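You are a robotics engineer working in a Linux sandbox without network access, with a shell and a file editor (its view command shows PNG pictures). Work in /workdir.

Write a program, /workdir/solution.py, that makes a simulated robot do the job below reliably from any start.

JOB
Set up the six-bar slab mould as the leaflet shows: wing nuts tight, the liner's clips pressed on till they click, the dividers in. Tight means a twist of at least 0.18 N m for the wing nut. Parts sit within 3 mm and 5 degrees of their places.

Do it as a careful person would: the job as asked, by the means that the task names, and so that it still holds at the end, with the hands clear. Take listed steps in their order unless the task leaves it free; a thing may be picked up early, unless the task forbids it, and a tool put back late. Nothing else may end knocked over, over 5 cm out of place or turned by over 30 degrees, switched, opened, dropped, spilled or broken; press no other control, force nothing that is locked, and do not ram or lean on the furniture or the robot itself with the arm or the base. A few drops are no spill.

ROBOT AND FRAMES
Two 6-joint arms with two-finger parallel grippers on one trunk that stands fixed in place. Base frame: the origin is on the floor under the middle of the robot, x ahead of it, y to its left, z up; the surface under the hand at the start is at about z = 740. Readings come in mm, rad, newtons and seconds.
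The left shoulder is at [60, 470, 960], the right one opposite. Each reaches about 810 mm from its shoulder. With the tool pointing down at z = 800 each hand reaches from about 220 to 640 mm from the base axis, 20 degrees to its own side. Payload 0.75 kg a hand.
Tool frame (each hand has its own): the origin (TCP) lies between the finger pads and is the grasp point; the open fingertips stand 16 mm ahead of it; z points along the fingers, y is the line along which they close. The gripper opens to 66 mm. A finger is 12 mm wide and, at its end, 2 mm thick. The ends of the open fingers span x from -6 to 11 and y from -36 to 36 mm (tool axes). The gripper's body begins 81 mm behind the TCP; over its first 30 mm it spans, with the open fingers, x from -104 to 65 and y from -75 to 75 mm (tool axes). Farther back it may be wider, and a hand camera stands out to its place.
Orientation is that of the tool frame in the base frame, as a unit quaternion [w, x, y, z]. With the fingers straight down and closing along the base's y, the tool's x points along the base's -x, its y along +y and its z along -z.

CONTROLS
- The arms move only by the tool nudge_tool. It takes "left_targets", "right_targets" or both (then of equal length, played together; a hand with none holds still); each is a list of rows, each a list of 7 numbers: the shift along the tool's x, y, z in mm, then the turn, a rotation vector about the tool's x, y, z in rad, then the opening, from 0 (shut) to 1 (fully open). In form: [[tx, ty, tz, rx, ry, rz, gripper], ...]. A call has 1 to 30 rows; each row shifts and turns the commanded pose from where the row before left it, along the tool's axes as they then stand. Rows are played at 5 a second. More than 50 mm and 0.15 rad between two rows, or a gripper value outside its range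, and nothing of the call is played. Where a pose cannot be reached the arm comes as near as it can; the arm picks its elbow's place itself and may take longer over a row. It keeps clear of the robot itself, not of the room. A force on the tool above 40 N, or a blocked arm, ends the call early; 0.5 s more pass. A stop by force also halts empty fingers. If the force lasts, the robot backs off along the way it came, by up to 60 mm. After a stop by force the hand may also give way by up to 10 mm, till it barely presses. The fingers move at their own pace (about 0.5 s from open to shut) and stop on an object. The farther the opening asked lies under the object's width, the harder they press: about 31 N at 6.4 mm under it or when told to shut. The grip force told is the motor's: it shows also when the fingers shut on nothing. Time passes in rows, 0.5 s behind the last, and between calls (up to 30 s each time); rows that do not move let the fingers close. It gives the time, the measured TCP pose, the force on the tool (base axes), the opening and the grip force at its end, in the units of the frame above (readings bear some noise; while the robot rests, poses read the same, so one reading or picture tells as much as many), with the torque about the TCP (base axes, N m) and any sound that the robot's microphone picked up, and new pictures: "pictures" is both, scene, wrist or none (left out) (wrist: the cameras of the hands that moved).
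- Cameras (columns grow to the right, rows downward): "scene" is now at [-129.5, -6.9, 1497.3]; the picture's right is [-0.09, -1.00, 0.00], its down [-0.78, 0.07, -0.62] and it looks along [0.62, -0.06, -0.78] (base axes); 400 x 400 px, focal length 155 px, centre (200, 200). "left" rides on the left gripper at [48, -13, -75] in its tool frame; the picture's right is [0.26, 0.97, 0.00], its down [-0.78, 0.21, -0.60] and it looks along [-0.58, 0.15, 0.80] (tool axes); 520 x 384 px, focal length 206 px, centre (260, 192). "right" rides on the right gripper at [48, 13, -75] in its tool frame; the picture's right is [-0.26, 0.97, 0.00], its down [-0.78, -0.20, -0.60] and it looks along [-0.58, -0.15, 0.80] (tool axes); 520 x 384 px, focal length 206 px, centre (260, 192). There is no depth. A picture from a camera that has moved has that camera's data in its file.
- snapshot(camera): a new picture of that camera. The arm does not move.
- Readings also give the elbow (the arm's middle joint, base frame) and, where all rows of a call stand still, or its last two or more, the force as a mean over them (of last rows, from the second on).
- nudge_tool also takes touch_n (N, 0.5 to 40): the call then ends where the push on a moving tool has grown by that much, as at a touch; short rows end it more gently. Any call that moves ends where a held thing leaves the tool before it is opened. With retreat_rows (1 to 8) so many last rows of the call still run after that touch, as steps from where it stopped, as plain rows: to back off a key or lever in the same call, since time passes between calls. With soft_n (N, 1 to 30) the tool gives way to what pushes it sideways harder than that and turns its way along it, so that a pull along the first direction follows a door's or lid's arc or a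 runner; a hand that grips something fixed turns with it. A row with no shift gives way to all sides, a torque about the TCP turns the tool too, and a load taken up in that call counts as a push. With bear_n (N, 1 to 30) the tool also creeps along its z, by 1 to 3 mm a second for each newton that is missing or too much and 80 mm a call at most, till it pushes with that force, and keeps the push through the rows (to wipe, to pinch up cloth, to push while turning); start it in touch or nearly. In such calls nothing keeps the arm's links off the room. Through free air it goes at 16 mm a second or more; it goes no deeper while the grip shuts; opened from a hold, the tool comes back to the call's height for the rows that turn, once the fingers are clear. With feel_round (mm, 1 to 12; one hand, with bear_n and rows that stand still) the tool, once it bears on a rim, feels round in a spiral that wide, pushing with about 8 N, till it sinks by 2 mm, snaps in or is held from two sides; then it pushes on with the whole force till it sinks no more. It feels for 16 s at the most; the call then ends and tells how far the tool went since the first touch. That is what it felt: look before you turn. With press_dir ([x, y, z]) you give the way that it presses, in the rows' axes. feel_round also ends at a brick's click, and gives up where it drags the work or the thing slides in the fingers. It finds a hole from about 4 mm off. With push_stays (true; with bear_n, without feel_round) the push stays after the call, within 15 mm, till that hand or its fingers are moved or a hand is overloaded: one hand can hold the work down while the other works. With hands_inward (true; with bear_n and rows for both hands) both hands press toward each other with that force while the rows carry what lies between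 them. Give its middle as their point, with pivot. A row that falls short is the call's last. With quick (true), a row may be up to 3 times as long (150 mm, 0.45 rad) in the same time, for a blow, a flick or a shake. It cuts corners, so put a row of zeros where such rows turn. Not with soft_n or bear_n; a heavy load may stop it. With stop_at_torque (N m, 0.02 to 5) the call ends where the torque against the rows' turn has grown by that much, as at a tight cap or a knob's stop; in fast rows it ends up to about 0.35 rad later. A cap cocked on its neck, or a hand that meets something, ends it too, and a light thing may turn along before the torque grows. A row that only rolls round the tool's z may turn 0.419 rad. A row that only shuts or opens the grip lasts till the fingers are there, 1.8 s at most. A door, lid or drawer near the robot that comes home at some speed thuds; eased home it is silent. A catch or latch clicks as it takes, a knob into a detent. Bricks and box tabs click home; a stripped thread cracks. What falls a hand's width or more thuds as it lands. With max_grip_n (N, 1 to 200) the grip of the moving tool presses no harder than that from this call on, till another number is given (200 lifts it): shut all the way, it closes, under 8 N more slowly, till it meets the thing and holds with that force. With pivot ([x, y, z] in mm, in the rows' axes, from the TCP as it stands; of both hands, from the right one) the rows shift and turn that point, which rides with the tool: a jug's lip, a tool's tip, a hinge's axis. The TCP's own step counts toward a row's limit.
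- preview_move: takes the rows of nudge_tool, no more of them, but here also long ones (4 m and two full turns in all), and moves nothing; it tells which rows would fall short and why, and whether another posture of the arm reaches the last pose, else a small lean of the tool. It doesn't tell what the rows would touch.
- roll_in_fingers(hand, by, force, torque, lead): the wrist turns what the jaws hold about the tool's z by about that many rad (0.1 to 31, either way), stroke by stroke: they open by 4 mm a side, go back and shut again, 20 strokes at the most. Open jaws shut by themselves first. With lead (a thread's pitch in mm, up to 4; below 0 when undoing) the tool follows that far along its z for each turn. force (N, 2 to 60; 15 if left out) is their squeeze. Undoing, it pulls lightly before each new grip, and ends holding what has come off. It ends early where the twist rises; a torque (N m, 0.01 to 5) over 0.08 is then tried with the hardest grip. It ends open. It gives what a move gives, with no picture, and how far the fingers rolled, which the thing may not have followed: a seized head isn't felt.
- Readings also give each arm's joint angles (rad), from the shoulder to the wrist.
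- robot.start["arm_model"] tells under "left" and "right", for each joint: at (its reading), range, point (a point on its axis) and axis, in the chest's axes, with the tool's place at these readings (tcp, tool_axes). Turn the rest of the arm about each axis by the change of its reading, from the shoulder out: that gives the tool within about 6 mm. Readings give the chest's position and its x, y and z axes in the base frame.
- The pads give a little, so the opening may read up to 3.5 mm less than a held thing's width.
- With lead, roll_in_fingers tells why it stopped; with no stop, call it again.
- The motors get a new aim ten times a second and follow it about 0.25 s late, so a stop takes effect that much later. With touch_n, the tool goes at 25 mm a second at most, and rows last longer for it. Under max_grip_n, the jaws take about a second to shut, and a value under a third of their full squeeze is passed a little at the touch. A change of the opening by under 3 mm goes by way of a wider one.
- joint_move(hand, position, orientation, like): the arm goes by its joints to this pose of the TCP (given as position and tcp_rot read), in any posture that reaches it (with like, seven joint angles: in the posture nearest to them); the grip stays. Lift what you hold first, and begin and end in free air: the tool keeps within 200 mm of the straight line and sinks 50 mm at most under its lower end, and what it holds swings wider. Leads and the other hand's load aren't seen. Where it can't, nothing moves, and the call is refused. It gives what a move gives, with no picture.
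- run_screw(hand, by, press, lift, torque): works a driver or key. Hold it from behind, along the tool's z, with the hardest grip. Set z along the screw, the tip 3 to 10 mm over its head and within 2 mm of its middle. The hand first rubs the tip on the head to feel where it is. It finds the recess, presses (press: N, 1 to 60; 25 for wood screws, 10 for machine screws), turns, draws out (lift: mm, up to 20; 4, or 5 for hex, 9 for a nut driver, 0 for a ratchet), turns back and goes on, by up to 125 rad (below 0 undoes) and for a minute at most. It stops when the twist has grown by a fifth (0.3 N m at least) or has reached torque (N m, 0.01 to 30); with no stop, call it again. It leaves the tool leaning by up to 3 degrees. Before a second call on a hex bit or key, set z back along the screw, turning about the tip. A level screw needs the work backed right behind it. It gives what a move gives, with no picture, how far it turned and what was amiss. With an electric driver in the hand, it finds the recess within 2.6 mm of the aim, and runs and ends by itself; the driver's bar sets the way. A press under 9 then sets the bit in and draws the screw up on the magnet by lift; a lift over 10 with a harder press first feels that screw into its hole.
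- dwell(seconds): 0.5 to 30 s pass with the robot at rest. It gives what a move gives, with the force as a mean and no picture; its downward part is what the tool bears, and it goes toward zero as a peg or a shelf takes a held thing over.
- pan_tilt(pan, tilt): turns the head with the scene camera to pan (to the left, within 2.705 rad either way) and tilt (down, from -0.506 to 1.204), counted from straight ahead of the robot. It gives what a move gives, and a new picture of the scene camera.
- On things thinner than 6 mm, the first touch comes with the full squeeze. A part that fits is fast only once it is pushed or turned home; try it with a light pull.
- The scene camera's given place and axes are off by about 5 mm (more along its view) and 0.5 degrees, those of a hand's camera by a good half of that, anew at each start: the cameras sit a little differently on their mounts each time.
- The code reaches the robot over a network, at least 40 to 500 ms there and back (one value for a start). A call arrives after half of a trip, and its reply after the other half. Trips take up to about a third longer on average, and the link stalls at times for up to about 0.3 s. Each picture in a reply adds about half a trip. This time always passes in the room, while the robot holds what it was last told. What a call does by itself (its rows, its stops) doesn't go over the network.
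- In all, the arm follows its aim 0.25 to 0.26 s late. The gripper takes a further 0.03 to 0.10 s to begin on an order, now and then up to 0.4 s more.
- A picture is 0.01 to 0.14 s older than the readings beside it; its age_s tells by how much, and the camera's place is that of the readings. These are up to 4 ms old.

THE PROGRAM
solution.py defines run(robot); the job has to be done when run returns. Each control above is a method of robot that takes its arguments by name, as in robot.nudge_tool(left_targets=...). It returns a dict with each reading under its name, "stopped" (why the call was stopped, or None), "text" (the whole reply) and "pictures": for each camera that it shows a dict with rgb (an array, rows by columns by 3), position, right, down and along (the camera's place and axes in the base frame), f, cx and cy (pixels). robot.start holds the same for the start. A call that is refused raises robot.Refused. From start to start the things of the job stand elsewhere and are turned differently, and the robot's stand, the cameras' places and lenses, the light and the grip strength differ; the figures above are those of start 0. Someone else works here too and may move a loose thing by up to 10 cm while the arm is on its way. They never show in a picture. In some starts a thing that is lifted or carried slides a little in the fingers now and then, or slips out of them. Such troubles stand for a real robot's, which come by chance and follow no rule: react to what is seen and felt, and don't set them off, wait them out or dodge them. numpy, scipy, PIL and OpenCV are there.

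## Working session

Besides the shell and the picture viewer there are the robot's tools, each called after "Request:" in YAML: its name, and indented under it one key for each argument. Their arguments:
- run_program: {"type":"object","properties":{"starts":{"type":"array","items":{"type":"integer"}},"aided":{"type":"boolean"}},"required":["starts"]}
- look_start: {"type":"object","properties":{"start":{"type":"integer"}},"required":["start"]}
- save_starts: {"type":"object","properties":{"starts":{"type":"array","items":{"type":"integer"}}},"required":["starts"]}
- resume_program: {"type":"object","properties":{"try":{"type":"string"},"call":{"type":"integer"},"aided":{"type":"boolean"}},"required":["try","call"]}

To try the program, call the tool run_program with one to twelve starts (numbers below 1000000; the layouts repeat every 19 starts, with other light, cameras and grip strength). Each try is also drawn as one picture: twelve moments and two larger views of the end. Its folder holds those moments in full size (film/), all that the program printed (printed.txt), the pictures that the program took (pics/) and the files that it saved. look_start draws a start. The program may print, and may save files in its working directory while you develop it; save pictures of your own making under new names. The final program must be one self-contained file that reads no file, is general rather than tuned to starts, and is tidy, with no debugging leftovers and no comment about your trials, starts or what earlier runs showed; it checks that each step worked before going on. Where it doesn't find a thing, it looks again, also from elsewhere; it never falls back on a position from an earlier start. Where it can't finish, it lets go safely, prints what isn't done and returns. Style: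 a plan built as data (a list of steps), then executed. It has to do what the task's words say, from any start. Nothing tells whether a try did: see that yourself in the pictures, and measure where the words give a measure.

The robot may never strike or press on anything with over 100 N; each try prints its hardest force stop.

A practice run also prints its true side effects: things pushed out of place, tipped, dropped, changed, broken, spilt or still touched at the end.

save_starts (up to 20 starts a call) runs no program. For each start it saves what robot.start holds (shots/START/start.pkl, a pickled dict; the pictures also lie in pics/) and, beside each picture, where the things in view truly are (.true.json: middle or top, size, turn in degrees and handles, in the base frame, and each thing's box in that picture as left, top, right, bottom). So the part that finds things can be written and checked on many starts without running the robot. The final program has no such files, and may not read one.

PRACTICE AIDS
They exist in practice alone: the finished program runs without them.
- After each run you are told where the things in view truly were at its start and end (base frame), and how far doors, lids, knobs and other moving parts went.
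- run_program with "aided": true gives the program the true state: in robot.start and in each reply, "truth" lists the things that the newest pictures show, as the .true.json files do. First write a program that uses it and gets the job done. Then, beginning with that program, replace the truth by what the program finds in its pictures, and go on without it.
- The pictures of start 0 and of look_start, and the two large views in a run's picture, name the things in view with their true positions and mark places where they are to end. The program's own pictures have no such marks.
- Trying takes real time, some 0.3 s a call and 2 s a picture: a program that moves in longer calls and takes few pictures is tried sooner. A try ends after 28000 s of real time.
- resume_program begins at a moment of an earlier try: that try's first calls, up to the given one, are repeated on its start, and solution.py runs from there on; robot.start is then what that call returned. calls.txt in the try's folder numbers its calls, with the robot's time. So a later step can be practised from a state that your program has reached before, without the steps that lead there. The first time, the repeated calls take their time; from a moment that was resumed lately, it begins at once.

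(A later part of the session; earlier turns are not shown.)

```bash
cd /workdir && cat src/e_*.py src/f_*.py src/g_*.py
```

```text
# ---------------------------------------------------------------- what is known about the scene

ARM_STATES, MAX_PARTS = 24, 18
WOBBLE = spread(0.4, 0.14)  # the part of an arm's error that changes with its posture


class Part:
    """A thing on the table or in a hand; `place` is its pose on the board or in the holder's tool."""

    def __init__(self, kind, place, slot):
        self.kind, self.place, self.slot = kind, place, slot
        self.holder, self.goal, self.misses, self.sightings = None, None, 0, 0

    @property
    def pose(self):
        return self.holder.tool() @ self.place if self.holder else self.place

    @property
    def middle(self):
        return apply(self.pose, self.kind.shape.centre)


class World:
    """The Kalman filter. For each arm it has six states each for the joints' offsets, the shoulder's pose,
    the camera's mount and the wobble; for each part it has six."""

    def __init__(self, reply, board):
        self.arms = [Arm('left', 1, reply, board), Arm('right', -1, reply, board)]
        self.board, self.parts = Part(BOARD, np.eye(4), None), []
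        self.surveyed = False
        self.covariance = np.eye(2 * ARM_STATES + 6 * MAX_PARTS)
        common = np.zeros((len(self.covariance), 6))
        for i, arm in enumerate(self.arms):
            arm.slot = i * ARM_STATES
            for k, block_ in enumerate((np.diag((np.array([1, 1, 1, 1.3, 1.3, 4]) * DEGREE) ** 2), spread(2.5, 0.3),
                                        spread((2, 2, 4), 0.35), WOBBLE)):
                self.forget(arm.slot + 6 * k, block_)
            common[arm.slot + 6:arm.slot + 12] = adjoint(inverse(arm.base))
        self.covariance += common @ spread((14, 10, 2), (0.1, 0.1, 0.9)) @ common.T

    def forget(self, slot, covariance):
        states = slice(slot, slot + 6)
        self.covariance[states] = self.covariance[:, states] = 0
        self.covariance[states, states] = covariance

    def add(self, kind, pose, covariance):
        taken = {part.slot for part in self.parts}
        slot = next(slot for slot in range(2 * ARM_STATES, len(self.covariance), 6) if slot not in taken)
        self.parts.append(Part(kind, pose, slot))
        self.forget(slot, covariance)
        return self.parts[-1]

    def put(self, part, pose, covariance, holder=None):
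        """Sets a part's pose anew, on the table or in a hand."""
        if part.holder:
            part.holder.held = None
        part.holder, part.place, part.misses = holder, inverse(holder.tool()) @ pose if holder else pose, 0
        if holder:
            holder.held = part
        self.forget(part.slot, covariance)

    def loosen(self, part, covariance):
        self.covariance[part.slot:part.slot + 6, part.slot:part.slot + 6] += covariance

    def other(self, arm):
        return self.arms[arm is self.arms[0]]

    def things(self, without=()):
        return [(part.kind.shape, part.pose) for part in [self.board] + self.parts if part not in without]

    def read(self, reply):
        for arm in self.arms:
            before = arm.joints
            arm.read(reply)
            kept = np.exp(-norm((arm.joints - before) * LEVER) / 150)
            states = slice(arm.slot + 18, arm.slot + 24)
            arm.wobble = arm.wobble * kept
            self.covariance[states] *= kept
            self.covariance[:, states] *= kept
            self.covariance[states, states] += (1 - kept ** 2) * WOBBLE

    def tool_motion(self, arm):
        """How the states move the tool, in the board's axes."""
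        result = np.zeros((6, len(self.covariance)))
        origins, axes = arm.axes([arm.base @ link for link in arm.links(arm.joints + arm.offsets)])
        result[:, arm.slot:arm.slot + 6] = np.c_[np.cross(origins, axes), axes].T
        result[:, arm.slot + 6:arm.slot + 12] = adjoint(arm.base)
        result[:, arm.slot + 18:arm.slot + 24] = adjoint(arm.tool())
        return result

    def part_motion(self, part):
        result = self.tool_motion(part.holder) if part.holder else np.zeros((6, len(self.covariance)))
        if part.slot:
            result[:, part.slot:part.slot + 6] = adjoint(part.pose)
        return result

    def seen_motion(self, part, arm):
        """How the states move a part against an arm's camera, in the part's axes."""
        camera = self.tool_motion(arm)
        camera[:, arm.slot + 12:arm.slot + 18] = adjoint(arm.camera())
        return adjoint(inverse(part.pose)) @ (self.part_motion(part) - camera)

    def doubt(self, part):
        """How far, in mm, the rim of a part may lie from where it is believed to be."""
        if not part.slot:
            return 0.0
        variances = np.diag(self.covariance)[part.slot:part.slot + 6]
        return np.sqrt(variances[:3].sum() + variances[3:].sum() * part.kind.shape.radius ** 2 / 2)

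    def correct(self, link, information, pull):
        """Kalman update by a measurement of `link @ states`, given in information form."""
        cross = self.covariance @ link.T
        gain = cross @ inverse(np.eye(len(link)) + information @ link @ cross)
        change = gain @ pull
        self.covariance -= gain @ information @ cross.T
        self.covariance = (self.covariance + self.covariance.T) / 2
        for arm in self.arms:
            offsets, base, mount, wobble = change[arm.slot:arm.slot + ARM_STATES].reshape(4, 6)
            arm.offsets, arm.wobble = arm.offsets + offsets, arm.wobble + wobble
            arm.base, arm.mount = arm.base @ from_vector(base), arm.mount @ from_vector(mount)
        for part in self.parts:
            part.place = part.place @ from_vector(change[part.slot:part.slot + 6])

    def view(self, arm, picture):
        view = View(picture, arm.camera())
        other = self.other(arm)
        view.hide([apply(arm.tool(), solid.points) for solid in arm.shape().solids[:6]]
                  + [apply(other.tool(), solid.points) for solid in other.shape().solids]
                  + [other.cloud(other.joints)[-len(FOREARM_SKIN)::3]])
        if len(arm.tints) < 5:
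            arm.tints.append(view.green_tint(self.things()))
        view.tones -= np.median(arm.tints, 0)
        return view

    def measure(self, arm, view, part, others, tries=1):
        """Fits one part to a view and learns from it."""
        shape, pose = part.kind.shape, part.pose
        link = self.seen_motion(part, arm)
        floor = spread(0.15, 0.15 / shape.radius / DEGREE)
        prior = link @ self.covariance @ link.T + floor
        fit = best_fit([view], shape, pose, prior, others, tries)
        if fit is None or fit.count < 12:
            return None
        if fit.share < 0.5:
            part.misses += fit.count > 25
            return fit
        part.misses, part.sightings, arm.sightings = 0, part.sightings + 1, arm.sightings + 1
        damping = inverse(np.eye(6) + fit.information @ floor)
        pull = (fit.information + inverse(prior)) @ to_vector(inverse(pose) @ fit.pose)
        self.correct(link, damping @ fit.information, damping @ pull)
        view.camera = arm.camera()
        return fit

    def absorb(self, arm, picture):
        """Learns from a hand's picture, from the best known part to the least known one."""
        view = self.view(arm, picture)
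        if not arm.sightings:
            self.measure(arm, view, Part(EMPTY_NEST, np.eye(4), None), [], tries=6)
        for part in sorted([self.board] + self.parts, key=self.doubt):
            self.measure(arm, view, part, self.things([part]))
        return view


class Terrain:
    """Height map of all that stands on the table, grown by three margins."""
    CELL, CORNER, CELLS = 2.0, np.array([-500.0, -760.0]), (560, 760)
    MARGINS = ((1, 0.0), (2, 3.0), (5, 10.0))  # cells sideways, mm upward

    def __init__(self, world, without=()):
        heights = np.full(self.CELLS, TABLE, np.float32)
        solids = [apply(part.pose, solid.points) for part in [world.board] + world.parts
                  if not part.holder and part not in without for solid in part.kind.shape.solids]
        for points in sorted(solids, key=lambda points: points[:, 2].max()):
            cells = np.rint((points[:, 1::-1] - self.CORNER[::-1]) / self.CELL * 8).astype(np.int32)
            cv2.fillConvexPoly(heights, cv2.convexHull(cells), float(points[:, 2].max()), shift=3)
        x, y = (self.CORNER[i] + self.CELL * np.arange(self.CELLS[i]) for i in (0, 1))
        leaflet = np.clip((x[:, None] - 180) * 2.2 - 3 * np.maximum(np.abs(y - 10) - 235, 0), TABLE, 270)
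        heights = np.maximum(heights, np.maximum(leaflet, TABLE if world.surveyed else 100).astype(np.float32))
        self.maps = np.array([cv2.dilate(heights, cv2.getStructuringElement(cv2.MORPH_ELLIPSE, (2 * cells + 1,) * 2)) + up
                              for cells, up in self.MARGINS])

    def clearance(self, points, margin):
        """Height of the lowest point over the terrain; `margin` may differ from point to point."""
        cells = np.clip(np.rint((points[..., :2] - self.CORNER) / self.CELL), 0, np.array(self.CELLS) - 1).astype(int)
        return (points[..., 2] - self.maps[margin, cells[..., 0], cells[..., 1]]).min(-1)

    def hand_clearance(self, tools, opening):
        """The same for a hand at work: its fingertips may come closer than its body."""
        points = hand_shape(round(opening)).skin(5)
        return self.clearance(apply(tools, points), (points[:, 2] < -15).astype(int))


# ---------------------------------------------------------------- moving the arms and looking

SIGHT = turn(1, -0.3)  # the direction in the tool's axes in which a hand's camera sees past the fingers


def grid(*values):
    return [axis.ravel() for axis in np.meshgrid(*values, indexing='ij')]


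def effort(change):
    """The size of a change of joint angles, as mm of travel."""
    return np.maximum(norm(change * LEVER), 250 * norm(change[..., 3:]))


def along(stops, top_speed, least_speed):
    """Joint angles along a polyline, in steps that grow to top_speed and shrink again toward its end."""
    marks = np.r_[0, np.cumsum(effort(np.diff(stops, axis=0)) + 1e-6)]
    places = [0.0]
    while places[-1] < marks[-1]:
        places.append(places[-1] + np.clip(min(30 + places[-1], 0.55 * (marks[-1] - places[-1])), least_speed, top_speed))
    places = np.array(places[1:]) * marks[-1] / places[-1]
    return np.column_stack([np.interp(places, marks, joint) for joint in np.transpose(stops)])


class Mover:
    """Moves the arms clear of things and of each other, and keeps the world up to date."""

    def __init__(self, robot, world):
        self.robot, self.world = robot, world

    def sync(self, arm, joints):
        """Goes to joint angles by an absolute move, after which the commanded pose is known."""
        aim = arm.command(joints, arm.joints)
        pose = arm.shoulder @ arm.links(aim)[6]
        self.world.read(self.robot.joint_move(
            hand=arm.name, position=pose[:3, 3].tolist(), like=np.insert(aim, 2, 0).tolist(),
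            orientation=np.roll(Rotation.from_matrix(pose[:3, :3]).as_quat(), 1).tolist()))
        arm.aim = aim

    def rows(self, arm, aim, grip):
        """Rows of nudge_tool that take the commanded pose to new joint angles."""
        count = 1
        while True:
            poses = arm.links(np.linspace(arm.aim, aim, count + 1))[6]
            steps = np.array([to_vector(step) for step in inverse(poses[:-1]) @ poses[1:]])
            if norm(steps[:, :3]).max() < 145 and norm(steps[:, 3:]).max() < 0.44:
                arm.aim = aim
                return [step.tolist() + [grip / FULL_OPENING] for step in steps]
            count += 1

    def play(self, arm, path, grip=None, look=False, rest=0, **options):
        """Runs through joint angles, a row for each; `grip` is the opening, one for all or one for each."""
        if arm.aim is None:
            self.sync(arm, arm.joints)
        rows, before = [], arm.joints
        for joints, opening in zip(path, np.broadcast_to(arm.grip if grip is None else grip, len(path))):
            arm.grip = float(np.clip(opening, 0, FULL_OPENING))
            rows += self.rows(arm, arm.aim if joints is None else arm.command(joints, before), arm.grip)
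            before = before if joints is None else joints
        rows += [[0.0] * 6 + [arm.grip / FULL_OPENING]] * max(rest, int(look))
        if (norm(np.array(rows)[:, :6].reshape(-1, 2, 3)) > (49, 0.148)).any():
            options['quick'] = True
        for first in range(0, len(rows), 30):
            pictures = dict(pictures='wrist') if look and first + 30 >= len(rows) else {}
            reply = self.robot.nudge_tool(**{arm.name + '_targets': rows[first:first + 30]}, **pictures, **options)
            self.world.read(reply)
            if reply['stopped']:
                arm.aim = None
                raise Trouble('the %s arm was stopped: %s' % (arm.name, reply['stopped']))
        return self.world.absorb(arm, reply['pictures'][arm.name]) if look else reply

    def look(self, arm):
        return self.world.absorb(arm, self.robot.snapshot(camera=arm.name)['pictures'][arm.name])

    def straight(self, arm, poses, step=20.0, joints=None):
        """Joint angles along straight lines through tool poses, from where the arm is or from `joints`."""
        joints = arm.joints if joints is None else joints
        start, path = arm.tool(joints), []
        for pose in poses:
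            change = to_vector(inverse(start) @ pose)
            count = int(max(norm(change[:3]) / step, norm(change[3:]) / 0.12)) + 1
            for k in range(1, count + 1):
                joints, _ = arm.solve(start @ from_vector(change * k / count), joints)
                path.append(np.clip(joints, JOINT_RANGE[:, 0] - 0.05, JOINT_RANGE[:, 1] + 0.05))
            start = pose
        return path

    def apart(self, cloud, tree, margin):
        """Whether each cloud of points stays a margin away from the points of a tree."""
        return np.isinf(tree.query(cloud, distance_upper_bound=margin)[0]).all(-1)

    def route(self, arm, goal, avoid_other=True):
        """A free path to joint angles: direct, or with the arm raised from the shoulder on the way."""
        terrain, other = Terrain(self.world), self.world.other(arm)
        tree = cKDTree(other.cloud(other.joints))
        up = -np.eye(6)[1]
        lifts = sorted(product((0, 0.1, 0.22, 0.4, 0.6), repeat=2), key=sum)
        for (margin, gap), (first, last) in product(((2, 40), (1, 18)), lifts):
            stops = [arm.joints] + [arm.joints + first * up] * (first > 0) + [goal + last * up] * (last > 0) + [goal]
            clouds = arm.cloud(along(stops, 14, 14), 8)
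            ends = np.minimum(np.arange(len(clouds)), np.arange(len(clouds))[::-1]) < 2
            if (terrain.clearance(clouds, np.where(ends, 0, margin)[:, None]) > 0).all() and (
                    not avoid_other or self.apart(clouds[~ends, ::3], tree, gap).all()
                    and self.apart(clouds[ends, ::3], tree, 10).all()):
                return list(along(stops, 50 if arm.held and arm.held.kind.mass > 0.1 else 80, 18))
        return None

    def rest_posture(self, arm):
        return np.array([0.1, -0.35, 1.75, 0, 1.35, 0])

    def park(self, arm):
        path = self.route(arm, self.rest_posture(arm))
        if path is None:
            raise Trouble('the %s arm finds no way back' % arm.name)
        self.play(arm, path)

    def travel(self, arm, goal, then=(), **options):
        """Goes to joint angles by a free route, and on through `then`; the other arm makes way if it must."""
        path = self.route(arm, goal)
        if path is None and self.route(arm, goal, avoid_other=False):
            self.park(self.world.other(arm))
            path = self.route(arm, goal)
        if path is None:
            raise Trouble('the %s arm finds no free way' % arm.name)
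        return self.play(arm, path + list(then), **options)

    def viewpoints(self, arm, target, distances):
        """Postures in which the camera faces a point, with their cost and the direction from the point to it."""
        azimuth, slant, roll, distance = grid(np.arange(0, 360, 30) * DEGREE, np.array([8, 25, 40, 55, 68]) * DEGREE,
                                              np.arange(0, 360, 30) * DEGREE, distances)
        rays = frame(None, target) @ turn(2, azimuth) @ turn(1, np.pi + slant) @ turn(2, roll)
        rays[:, :3, 3] -= rays[:, :3, 2] * distance[:, None]
        joints, cost = arm.solve(rays @ inverse(frame(SIGHT[:3, :3], arm.mount[:3, 3])))
        cost = cost + norm((joints - arm.joints) * LEVER) / 300
        within = np.isfinite(cost)
        return joints[within], cost[within], -rays[within, :3, 2]

    def survey(self, arm, spots, distances=(230, 280)):
        """Pictures of spots on the table from above, each in a new posture of the wrist."""
        views, postures = [], []
        for spot in spots:
            joints, cost, directions = self.viewpoints(arm, (*spot, 0), distances)
            cost += 10 * (1 - directions[:, 2])
            for posture in postures:
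                cost += 1.5 * np.exp(-norm(joints[:, 3:] - posture[3:]) ** 2)
            postures.append(self.first_free(arm, joints, cost))
            views.append(self.travel(arm, postures[-1], grip=FULL_OPENING, look=True))
        return views

    def first_free(self, arm, joints, cost):
        terrain = Terrain(self.world)
        for index in np.argsort(cost)[:300]:
            if terrain.clearance(arm.cloud(joints[index], 8, FULL_OPENING), 2) > 8:
                return joints[index]
        raise Trouble('the %s hand finds no place to look from' % arm.name)


# ---------------------------------------------------------------- finding things

def map_of(view, image, xs, ys, z):
    """An image laid on the plane at height z; NaN where the plane is out of view or behind the robot."""
    pixels = view.project(np.stack(np.broadcast_arrays(xs[:, None], ys, z), -1))
    return np.where(lookup(view.hidden, pixels, 1.0) > 0.01, np.nan, lookup(image, pixels))


def find_board(picture):
    """The rough pose of the green board, with the pale base on it, from the scene camera."""
    view = View(picture, read_camera(picture))
    view.hidden[view.rgb.max(2) < 45] = 1
    green = np.clip(-view.tones[..., 1] - view.tones[..., 2], -0.3, 1.0)
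    pale = np.clip(view.tones[..., 0] - 4.9, 0, 0.4) / 0.4 * (view.tones[..., 2] < -0.15)
    xs, ys = np.arange(100.0, 900, 4), np.arange(-760.0, 760, 4)
    green, pale = (map_of(view, image.astype(np.float32), xs, ys, 740 - TABLE + z) for image, z in ((green, 0), (pale, BASE_TOP)))
    x, y = np.meshgrid(np.arange(-200.0, 201, 4), np.arange(-480.0, 481, 4), indexing='ij')
    best = (-np.inf,)
    for yaw in np.arange(-8, 9) * DEGREE:
        u, v = x * np.cos(yaw) + y * np.sin(yaw), y * np.cos(yaw) - x * np.sin(yaw)
        score = 0
        for image, inside in ((green, np.minimum(150 - np.abs(u), 425 - np.abs(v))),
                              (pale, np.minimum(95 - np.abs(u - BASE_X), 145 - np.abs(v)))):
            rim = (np.clip(inside / 4, -1, 1) * (np.abs(inside) < 35)).astype(np.float32)
            level = np.nanmean(np.nanpercentile(image, (30, 97)))
            score = score + cv2.matchTemplate(np.nan_to_num(image - level).astype(np.float32), rim, cv2.TM_CCORR)
        i, j = np.unravel_index(score.argmax(), score.shape)
        best = max(best, (score[i, j], xs[i] + 200, ys[j] + 480, yaw))
    return shift(best[1], best[2], 740 - TABLE) @ turn(2, best[3])
```

```bash
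cd /workdir && cat src/h_*.py src/j_*.py; cat u7.py dv.py dev/*.py build.py ed.py
```

```text
# ---------------------------------------------------------------- choosing grasps

@dataclass
class Grasp:
    pose: np.ndarray  # of the tool, in the part's axes
    width: float
    cost: float

    @property
    def opening(self):
        return min(self.width + 14, FULL_OPENING)


def pinches(tip, yaw, width, leans, cost=0.0):
    """Grasps from above with the fingertips at `tip`; the jaws close along y turned by yaw, and lean about it."""
    return [Grasp(shift(*tip) @ turn(2, yaw + flip) @ turn(1, np.pi + lean * DEGREE) @ shift(z=-16), width,
                  cost + (lean / 40) ** 2) for lean in leans for flip in (0, np.pi)]


def plate_grasps(places, height, width, cost_per_mm):
    return [grasp for x in places for grasp in pinches((x, 0, height), 0, width, range(-60, 61, 15), abs(x) * cost_per_mm)]


def list_grasps(kind):
    if kind is LONG_WALL:
        across = [Grasp(shift(x, -4 * s, 31) @ turn(0, s * np.pi / 2) @ turn(1, slant * DEGREE) @ turn(2, flip) @ shift(z=-16),
                        62, 2 + abs(x) / 15 + (slant / 40) ** 2)
                  for x, s, slant, flip in product((-30, 0, 30), BOTH, (-30, -15, 0, 15, 30), (0, np.pi))]
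        return plate_grasps((-60, -30, 0, 30, 60), 40, 18, 1 / 25) + across
    if kind is END_WALL:
        return plate_grasps((-30, -15, 0, 15, 30), 42, 12, 1 / 40)
    if kind is LONG_DIVIDER:
        return plate_grasps((-55, -12, 0, 12, 55), 38, 3, 1 / 50)
    if kind is SHORT_DIVIDER:
        return plate_grasps((-35, -20, 20, 35), 38, 3, 1 / 50)
    if kind is LINER:
        leans = range(-45, 46, 15)
        sides = [pinches((x, s * 62, 43), 0, 4, leans, abs(x) / 20) for x in (-25, 0, 25) for s in BOTH]
        ends = [pinches((s * 92, y, 43), np.pi / 2, 4, leans, 2) for y in (-16, 16) for s in BOTH]
        return sum(sides + ends, [])
    if kind is CLIP:
        return (pinches((0, 0, 21), np.pi / 2, 32, (-66, -60, -54, -48, -40, -30, -15, 0, 15, 30))
                + pinches((0, 0, 20), 0, 28, (-45, -30, -15, 0, 15, 30), 0.5))
    return pinches((0, 0, 3), 0, 12.6, (-40, -30, -20, -10, 0, 10, 20, 30))


@lru_cache(maxsize=None)
def grasps_of(kind):
    """The grasps of a kind of part in which only the fingers touch it."""
    def touches(grasp):
        body = np.vstack([solid.skin(12) for solid in hand_shape(0).solids[6:]])
        depth = apply(grasp.pose, body) @ np.swapaxes(kind.shape.planes[..., :3], 1, 2) + kind.shape.planes[:, None, :, 3]
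        return depth.max(2).min() < 4
    return [grasp for grasp in list_grasps(kind) if not touches(grasp)]


@dataclass
class Seat:
    """Where a part is to go: it comes down from `entry` above a goal, and may be let go up to `early` above it."""
    goals: list
    entry: float = 0.0
    early: float = 0.0


@dataclass
class Move:
    """An arm with a grasp on a part that is at a pose; the part may be let go `early` mm above it."""
    arm: Arm
    grasp: Grasp
    pose: np.ndarray
    cost: float
    early: float = 0.0

    @property
    def tool(self):
        return self.pose @ self.grasp.pose


BACK_OFF = shift(z=-45)


def cheapest(moves, count=1):
    return sorted(moves, key=lambda move: move.cost)[:count]


class Planner:
    """Finds how a part gets to its seat: directly, by setting it down for a new grasp, or from hand to hand."""

    def __init__(self, world, part, shunned=()):
        self.world, self.part, self.shunned = world, part, shunned
        self.terrain, self.grasps = Terrain(world, [part]), grasps_of(part.kind)

    def reach(self, arm, tools, lift):
        """The cost of working at tool poses, which includes backing off from them and lifting."""
        joints, cost = arm.solve(tools)
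        for near in (tools @ BACK_OFF, shift(z=lift) @ tools):
            there, more = arm.solve(near, joints)
            cost = cost + 0.3 * more + np.where(np.abs(there - joints).max(-1) < 0.8, 0, np.inf)
        return cost

    def room(self, tool, opening):
        return self.terrain.hand_clearance(np.array([tool @ shift(z=-back) for back in (0, 15, 45)]), opening).min() > 0

    def candidates(self, arm, grasps, poses, lift):
        """Moves that are within reach, the cheapest first; obstacles are not yet regarded."""
        tools = np.array(poses)[:, None] @ np.array([grasp.pose for grasp in grasps])
        cost = self.reach(arm, tools, lift) + [grasp.cost + 3 * self.shunned.count(id(grasp)) for grasp in grasps]
        order = np.argsort(cost, axis=None)[:np.isfinite(cost).sum()]
        return [Move(arm, grasps[j], poses[i], cost[i, j]) for i, j in zip(*np.unravel_index(order, cost.shape))]

    def picks(self):
        return [move for arm in self.world.arms for move in self.candidates(arm, self.grasps, [self.part.pose], 40)
                if self.room(move.tool, move.grasp.opening)]

    def placings(self, seat, arms, grasps):
        found = []
        for arm in arms:
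            for move in self.candidates(arm, grasps, seat.goals, seat.entry + 8):
                opening = min(move.grasp.width + 8, FULL_OPENING)
                for early in np.linspace(0, seat.early, int(seat.early / 5) + 1):
                    if self.terrain.hand_clearance(shift(z=early) @ move.tool, opening) > 0:
                        if self.room(shift(z=early) @ move.tool, opening):
                            move.early, move.cost = early, move.cost + early / 25
                            found.append(move)
                        break
        return found

    def free_spots(self):
        """Poses on the board in which the part would stand free."""
        shape = self.part.kind.shape
        xs, ys = (np.arange(shape.low[i] - 3, shape.high[i] + 5, 4) for i in (0, 1))
        foot = np.column_stack(grid(xs, ys, [10.5]))
        poses = np.array([shift(x, y) @ turn(2, yaw * DEGREE) for x, y, yaw in zip(*grid(
            (-128, -100), np.arange(-210, 400, 35), np.arange(0, 360, 30)))])
        points = apply(poses, foot)
        return list(poses[(self.terrain.clearance(points, 2) > 0) & (points[..., 0].min(1) > -152)])

    def by_table(self, takes, placings):
        """The best (cost, take, setting down, placing) with a new grasp on the board in between."""
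        spots, best = self.free_spots(), []
        if not spots:
            return None
        legs = []
        for ends in (takes, placings):
            legs.append(np.array([self.reach(end.arm, np.array(spots) @ end.grasp.pose, 40) + end.cost for end in ends]))
        for spot in np.argsort(legs[0].min(0) + legs[1].min(0))[:60]:
            chosen = [next(((leg[i, spot], ends[i]) for i in np.argsort(leg[:, spot]) if np.isfinite(leg[i, spot])
                            and self.room(spots[spot] @ ends[i].grasp.pose, ends[i].grasp.opening)), None)
                      for leg, ends in zip(legs, (takes, placings))]
            if all(chosen):
                (first, take), (second, placing) = chosen
                best.append((first + second + 4, take, Move(take.arm, take.grasp, spots[spot], 0), placing))
                if len(best) > 5:
                    break
        return min(best, key=lambda way: way[0], default=None)

    def by_air(self, takes, placings):
        """The best (cost, take, passing on, placing) with the other hand taking over in the air."""
        middle = np.mean([arm.base[:3, 3] for arm in self.world.arms], 0)
        poses = np.array([shift(middle[0] + x, middle[1] + y, z) @ turn(2, yaw * DEGREE) @ turn(0, tilt * DEGREE)
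                          for x, y, z, yaw, tilt in zip(*grid((300, 380), (-100, 0, 100), (135,), np.arange(0, 360, 30), (-30, 0, 30)))])
        costs = [np.array([self.reach(end.arm, poses @ end.grasp.pose, 10) + end.cost for end in ends])
                 for ends in (takes, placings)]
        total = costs[0][:, None] + costs[1] + 3 * (1 - poses[:, 2, 2])
        for i, j in product(range(len(takes)), range(len(placings))):
            if takes[i].arm is placings[j].arm or not self.side_by_side(takes[i].grasp, placings[j].grasp):
                total[i, j] = np.inf
        for flat in np.argsort(total, axis=None)[:min(300, np.isfinite(total).sum())]:
            i, j, k = np.unravel_index(flat, total.shape)
            clouds = [end.arm.cloud(end.arm.solve(poses[k] @ end.grasp.pose)[0]) for end in (takes[i], placings[j])]
            forearm = -len(FOREARM_SKIN)
            if min(self.terrain.clearance(cloud, 2) for cloud in clouds) > 5 and all(
                    cKDTree(a).query(b[forearm:])[0].min() > 50 for a, b in (clouds, clouds[::-1])):
                return total[i, j, k] + 6, takes[i], Move(placings[j].arm, placings[j].grasp, poses[k], 0), placings[j]
        return None

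    @staticmethod
    def side_by_side(first, second):
        """Whether two hands can hold a part with these grasps at once."""
        between = inverse(first.pose) @ second.pose
        if norm(between[:3, 3]) < 25:
            return False
        points = hand_shape(round(second.opening)).skin(10)
        points = np.vstack([apply(between @ shift(z=-back), points) for back in (0, 40)])
        return np.isinf(hand_tree(round(first.opening)).query(points, distance_upper_bound=12)[0]).all()

    def way(self, seat):
        """(cost, take, stop on the way or None, placing); `take` is the present grasp if the part is in a hand."""
        part, placings = self.part, self.placings(seat, self.world.arms, self.grasps)
        if part.holder:
            takes = [Move(part.holder, Grasp(inverse(part.place), part.holder.opening, 0), part.pose, 0)]
            direct = [(takes[0], move) for move in self.placings(seat, [part.holder], [takes[0].grasp])]
        else:
            takes = self.picks()
            direct = [(take, move) for take, move in product(takes, placings) if take.arm is move.arm and take.grasp is move.grasp]
        ways = [(take.cost + move.cost, take, None, move) for take, move in direct]
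        if takes and placings and min((way[0] for way in ways), default=np.inf) > cheapest(placings)[0].cost + 7:
            takes, placings = cheapest(takes, 24), cheapest(placings, 24)
            if part.kind in (END_WALL, LINER, NUT, CLIP):
                ways.append(self.by_table(takes, placings))
            if part.kind not in (NUT, CLIP):
                ways.append(self.by_air(takes, placings))
        return min(filter(None, ways), key=lambda way: way[0], default=None)


@lru_cache(maxsize=None)
def hand_tree(opening):
    return cKDTree(hand_shape(opening).skin(5))


# ---------------------------------------------------------------- the job

@dataclass
class Step:
    """A part and its place on the base: x, y, z and turn; see Seat for `entry` and `early`."""
    name: str
    kind: Kind
    place: tuple
    entry: float
    early: float = 0.0


FAR, NEAR, LEFT, RIGHT = 1, -1, 1, -1
CLIP_X, CLIP_Y, DIVIDER_FOOT = 71.5, 62.0, BASE_TOP + LINER_FLOOR
PLAN = [
    Step('far long wall', LONG_WALL, (FAR * STUD_X, 0, BASE_TOP, 90), entry=72, early=50),
    Step('near long wall', LONG_WALL, (NEAR * STUD_X, 0, BASE_TOP, -90), entry=72, early=50),
    Step('right end wall', END_WALL, (0, RIGHT * GROOVE_Y, BASE_TOP, 0), entry=62, early=30),
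    Step('left end wall', END_WALL, (0, LEFT * GROOVE_Y, BASE_TOP, 0), entry=62, early=30),
    Step('near left wing nut', NUT, (NEAR * STUD_X, LEFT * STUD_Y, WALL_TOP, None), entry=10),
    Step('near right wing nut', NUT, (NEAR * STUD_X, RIGHT * STUD_Y, WALL_TOP, None), entry=10),
    Step('far left wing nut', NUT, (FAR * STUD_X, LEFT * STUD_Y, WALL_TOP, None), entry=10),
    Step('far right wing nut', NUT, (FAR * STUD_X, RIGHT * STUD_Y, WALL_TOP, None), entry=10),
    Step('liner', LINER, (0, 0, BASE_TOP, 90), entry=62, early=35),
    Step('far left clip', CLIP, (FAR * CLIP_X, LEFT * CLIP_Y, WALL_TOP - 18, 90), entry=18),
    Step('far right clip', CLIP, (FAR * CLIP_X, RIGHT * CLIP_Y, WALL_TOP - 18, 90), entry=18),
    Step('near left clip', CLIP, (NEAR * CLIP_X, LEFT * CLIP_Y, WALL_TOP - 18, 90), entry=18),
    Step('near right clip', CLIP, (NEAR * CLIP_X, RIGHT * CLIP_Y, WALL_TOP - 18, 90), entry=18),
    Step('long divider', LONG_DIVIDER, (0, 0, DIVIDER_FOOT, 90), entry=58, early=20),
    Step('left short divider', SHORT_DIVIDER, (0, LEFT * 30, DIVIDER_FOOT, 0), entry=58, early=15),
    Step('right short divider', SHORT_DIVIDER, (0, RIGHT * 30, DIVIDER_FOOT, 0), entry=58, early=15),
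]


def seat_of(step, base):
    *origin, yaw = step.place
    place = base.pose @ shift(*origin)
    if yaw is None:
        return Seat([place @ turn(2, angle * DEGREE) for angle in range(0, 360, 15)], step.entry, step.early)
    return Seat([place @ turn(2, yaw * DEGREE) @ twin for twin in step.kind.twins], step.entry, step.early)
from dv import *
def desc(m):
    T=m.tool; q,c=m.arm.solve(T); return '%s w%d x%+d ln%d c%.1f'%(m.arm.name[0],m.grasp.width,m.grasp.pose[0,3]+16*m.grasp.pose[0,2],np.degrees(np.arccos(-T[2,2]))*np.sign(T[2,0]+1e-6),c)
for s in eval(sys.argv[1]):
    d=pickle.load(open(f'shots/{s}/start.pkl','rb')); w=World(d,shift(*BOARDS[s],749)); w.surveyed=True; base=w.add(BASE,shift(BASE_X),spread(1,1))
    for t in truths(s):
        if t['name'] in KINDS:
            T=truepose(t)
            if t['name']=='long wall' and t['tilt']>80: T=frame(None,t['c'])@turn(2,t['yaw']*DEGREE)@turn(0,np.pi/2)@shift(z=-31)
            elif t['tilt']>3: T[2,3]=0
            w.add(KINDS[t['name']],T,spread(1,1))
    print('== layout',s,BOARDS[s])
    for st in PLAN:
        t0=time.time(); seat=seat_of(st,base); c=[(Planner(w,p).way(seat),p) for p in w.parts if p.kind is st.kind and p.goal is None]; ok=[x for x in c if x[0]]
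        if not ok: print('  ',st.name,'NO WAY'); p=c[0][1]; p.goal=p.place=seat.goals[0]; continue
        (cost,take,stop,pl),p=min(ok,key=lambda x:x[0][0]); p.goal=p.place=pl.pose
        if len(sys.argv)<3 or cost>float(sys.argv[2]): print('  %-19s %4.1f'%(st.name,cost),desc(take),'|',stop and (stop.pose[:3,3].round(),desc(stop)),'|',desc(pl),'early',round(pl.early),'%d/%d %.1fs'%(len(ok),len(c),time.time()-t0))
"""dev helpers for offline work"""
from prog import *
import prog, pickle, time, glob, sys
from mont import mont
np.set_printoptions(precision=2, suppress=True, linewidth=220)
BOARDS=[(482,-80),(532,-30),(482,20),(532,-30),(432,-30),(482,20),(482,20),(532,20),(482,20),(482,20),(532,20),(482,20),(432,-30),(482,20),(482,-30),(432,70),(482,-30),(482,-80),(482,20)]
exec(open('/workdir/dev/draw.py').read())
KINDS={'long wall':LONG_WALL,'end wall':END_WALL,'small liner':LINER,'long divider':LONG_DIVIDER,'short divider':SHORT_DIVIDER,'wing nut':NUT,'liner clip':CLIP}
def surveylog(s): return pickle.load(open(glob.glob(f'/workdir/runs/01[56]_start{s}/log.pkl')[0],'rb'))
def truths(s):
    try: return pickle.load(open('/workdir/truth.pkl','rb'))[s]
    except Exception: pass
    start,log,_=surveylog(s); T={}
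    for r in [start]+[r for _,_,r in log]:
        for t in r.get('truth') or []:
            T[(t['name'],*np.round(np.array(t['centre'])/6))]=t
    out=[]
    for t in T.values():
        t=dict(t); t['c']=np.array(t['centre'])-[*BOARDS[s],749]
        if not any(o['name']==t['name'] and norm(o['c']-t['c'])<5 for o in out): out.append(t)
    return out
def truepose(t): k=KINDS[t['name']]; return frame(None,t['c'])@turn(2,t['yaw']*DEGREE)@frame(None,-k.shape.centre)
def replay(s,each=None):
    start,log,aims=surveylog(s)
    w=World(start,find_board(start['pictures']['scene'])); w.add(BASE, shift(BASE_X), spread((0.7, 0.7, 0.05), (0.02, 0.02, 0.3))); V=[]
    if each: each(w)
    for name,kw,r in log:
        w.read(r)
        for a in w.arms:
            if a.name in (r.get('pictures') or {}):
                v=w.absorb(a,r['pictures'][a.name]); v.arm=a; v.joints=a.joints; v.raw=r['pictures'][a.name]['rgb']; V.append(v)
    return w,V
def draw(view, things, scale=2, crop=None, mask=True):
    im = np.clip(view.rgb, 0, 255).astype(np.uint8)[:, :, ::-1].copy()
    if mask: im[view.hidden > 0] = im[view.hidden > 0] // 2 + np.array([30, 0, 0], np.uint8)
    im = cv2.resize(im, None, fx=scale, fy=scale, interpolation=cv2.INTER_CUBIC)
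    for i, (shape, pose) in enumerate(things):
        e = Edges(view, shape, pose, things[:i] + things[i + 1:])
        if not e.count: continue
        sc, off, hid = e.search(3); f = (sc * np.exp(-.5 * (off / .6) ** 2)).sum(1)
        for u, w, h in zip(e.pixels, f, hid[:, 6]):
            if not h: cv2.circle(im, tuple(int(v) for v in ((u + .5) * scale - .5) * 16), 13, (0, 255, 0) if w > .3 else (0, 255, 255) if w > .12 else (255, 0, 255), -1, cv2.LINE_AA, 4)
    if crop is not None:
        c, r = crop; c = np.clip(np.array(c), r, view.size - r); x0, y0 = ((c - r) * scale).astype(int); im = im[y0:y0 + int(2 * r * scale), x0:x0 + int(2 * r * scale)]
    return im[::-1, ::-1].copy()
import pickle, time, os, sys, traceback
np.set_printoptions(precision=2, suppress=True, linewidth=220)
LOG = open('log.txt', 'a', buffering=1)
def say(*a): print(*a, file=LOG)
class Rec:
    """dev wrapper: counts calls, keeps replies"""
    def __init__(s, robot, calls=0, keep=False):
        s._r = robot; s.start = robot.start; s.Refused = robot.Refused; s.calls = calls; s.keep = keep; s.log = []; s.last = robot.start
        s.truth = robot.start.get('truth'); s.pics = 0; s.time = robot.start.get('time', 0)
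    def __getattr__(s, name):
        f = getattr(s._r, name)
        def call(**kw):
            r = f(**kw); s.calls += 1; s.time = r.get('time', s.time); s.pics += len(r.get('pictures') or {})
            if 'left_position' in r: s.last = r
            if r.get('truth'): s.truth = r['truth']
            if s.keep: s.log.append((name, kw, r))
            t = r.get('text', '')
            if r.get('stopped') or r.get('sound') or 'sound' in t.lower() or 'click' in t.lower():
                say('   !!', s.calls, name, r.get('stopped'), {k: v for k, v in r.items() if 'sound' in k or 'heard' in k}, [l for l in t.split('\n') if 'sound' in l.lower() or 'click' in l.lower()])
            return r
        return call
def run(robot):
    robot = Rec(robot, keep=True)
    world = World(robot.start, find_board(robot.start['pictures']['scene']))
    world.add(BASE, shift(BASE_X), spread((0.7, 0.7, 0.05), (0.02, 0.02, 0.3)))
    m = Mover(robot, world); aims = []
    om = World.measure
    def measure(s, arm, view, part, o):
        f = om(s, arm, view, part, o); say('  ', robot.calls, arm.name, part.kind.name, f and (f.count, round(f.share, 2))); return f
    World.measure = measure
    op = Mover.play
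    def play(s, arm, path, *a, **k):
        b = path[-2] if len(path) > 1 else arm.joints
        r = op(s, arm, path, *a, **k); aims.append((arm.name, b, path[-1], arm.aim, arm.joints)); say('move', arm.name, len(path), round(robot.time, 1), path[-1], (arm.joints - path[-1]) * 1e3); return r
    Mover.play = play
    try:
        for arm in world.arms:
            s = arm.side
            m.park(world.other(arm))
            m.survey(arm, [(30, 20 * s), (0, 80 * s), (-120, 40 * s), (-120, 200 * s), (-120, 340 * s), (-100, 460 * s), (0, 330 * s), (80, 460 * s), (130, 330 * s), (90, 190 * s)])
    except Exception: say(traceback.format_exc()); print('failed')
    pickle.dump((robot.start, robot.log, aims), open('log.pkl', 'wb'))
    for a in world.arms: say(a.name, a.offsets / DEGREE, to_vector(a.base), to_vector(a.mount), np.sqrt(np.diag(world.covariance))[a.slot + 12:a.slot + 18] * [1, 1, 1, 57, 57, 57])
import sys,glob
src=''.join(open(f).read() for f in sorted(glob.glob('/workdir/src/*.py')))
open('/workdir/prog.py','w').write(src)
if len(sys.argv)>1:
    tail='' if sys.argv[1]=='final' else '\n\n'+open('/workdir/dev/harness.py').read()+'\n'+open('/workdir/dev/%s.py'%sys.argv[1]).read()
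    open('/workdir/solution.py','w').write(src+tail)
import re
def rep(f,a,b,n=1):
    p='/workdir/'+f if '/' in f else [g for g in __import__('glob').glob('/workdir/src/'+f+'*.py')][0]
    s=open(p).read(); assert s.count(a)>=1,('missing',a[:80]); assert n!=1 or s.count(a)==1,('many',a[:80]); open(p,'w').write(s.replace(a,b))
def redef(f,name,new):
    """replace a def/class (by its indent) with new text"""
    p='/workdir/'+f if '/' in f else [g for g in __import__('glob').glob('/workdir/src/'+f+'*.py')][0]
    L=open(p).read().split('\n'); I=[i for i,l in enumerate(L) if re.match(r'\s*(def|class) '+name+r'\b',l)]; assert len(I)==1,(name,I)
    i=I[0]; ind=len(L[i])-len(L[i].lstrip()); j=i+1
    while j<len(L) and (not L[j].strip() or len(L[j])-len(L[j].lstrip())>ind): j+=1
    while not L[j-1].strip(): j-=1
    if not new.strip():
        while j<len(L) and not L[j].strip(): j+=1
    L[i:j]=new.strip('\n').split('\n') if new.strip() else []; open(p,'w').write('\n'.join(L))
def add(f,new):
    p='/workdir/'+f if '/' in f else [g for g in __import__('glob').glob('/workdir/src/'+f+'*.py')][0]
    open(p,'a').write(new)
```

View /workdir/start0/pics/000_scene.png

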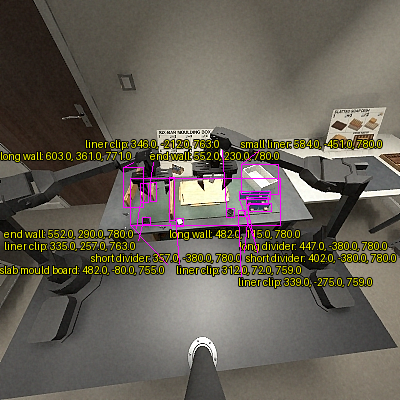

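```bash
cd /workdir && cat mont.py; ls runs | tail -30; ls runs/015_start1 runs/015_start1/pics | head -70; ls v | head -50
```

```text
import sys,cv2,numpy as np
def mont(files,out,cols=2,scale=1.8,flip=True):
    ims=[]
    for f in files:
        im=cv2.imread(f) if isinstance(f,str) else f
        if flip and im.shape[1]==520: im=im[::-1,::-1].copy()
        im=cv2.resize(im,None,fx=scale,fy=scale,interpolation=cv2.INTER_CUBIC)
        if isinstance(f,str): cv2.putText(im,f.split('/')[-1],(5,18),0,0.6,(0,255,255),2)
        ims.append(im)
    H=max(i.shape[0] for i in ims);W=max(i.shape[1] for i in ims)
    rows=(len(ims)+cols-1)//cols
    o=np.zeros((rows*H,cols*W,3),np.uint8)
    for k,i in enumerate(ims): o[k//cols*H:k//cols*H+i.shape[0],k%cols*W:k%cols*W+i.shape[1]]=i
    cv2.imwrite(out,o)
if __name__=='__main__':
    mont(sys.argv[4:],sys.argv[1],int(sys.argv[2]),float(sys.argv[3]))
006_start0
006_start1
006_start2
007_start0
008_start0
009_start0
010_start0
011_start0
012_start0
013_start0
014_start1
015_start0
015_start1
015_start2
015_start3
015_start4
015_start5
015_start6
015_start7
015_start8
015_start9
016_start10
016_start11
016_start12
016_start13
016_start14
016_start15
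016_start16
016_start17
016_start18
runs/015_start1:
calls.txt
film
film.png
log.pkl
log.txt
pics
printed.txt
solution.py

runs/015_start1/pics:
000_left.json
000_left.png
000_right.json
000_right.png
000_scene.json
000_scene.png
005_left.json
005_left.png
006_left.json
006_left.png
008_left.json
008_left.png
009_left.json
009_left.png
011_left.json
011_left.png
012_left.json
012_left.png
014_left.json
014_left.png
015_left.json
015_left.png
017_left.json
017_left.png
018_left.json
018_left.png
021_right.json
021_right.png
023_right.json
023_right.png
024_right.json
024_right.png
026_right.json
026_right.png
027_right.json
027_right.png
029_right.json
029_right.png
030_right.json
030_right.png
032_right.json
032_right.png
033_right.json
033_right.png
035_right.json
035_right.png
a.png
b.png
```

```bash
cd /workdir && python3 mont.py v/m.png 3 1.0 runs/015_start1/pics/{005,008,011,014,017}_left.png runs/015_start1/pics/{021,024,027,032}_right.png
```

```text
(no output)
```

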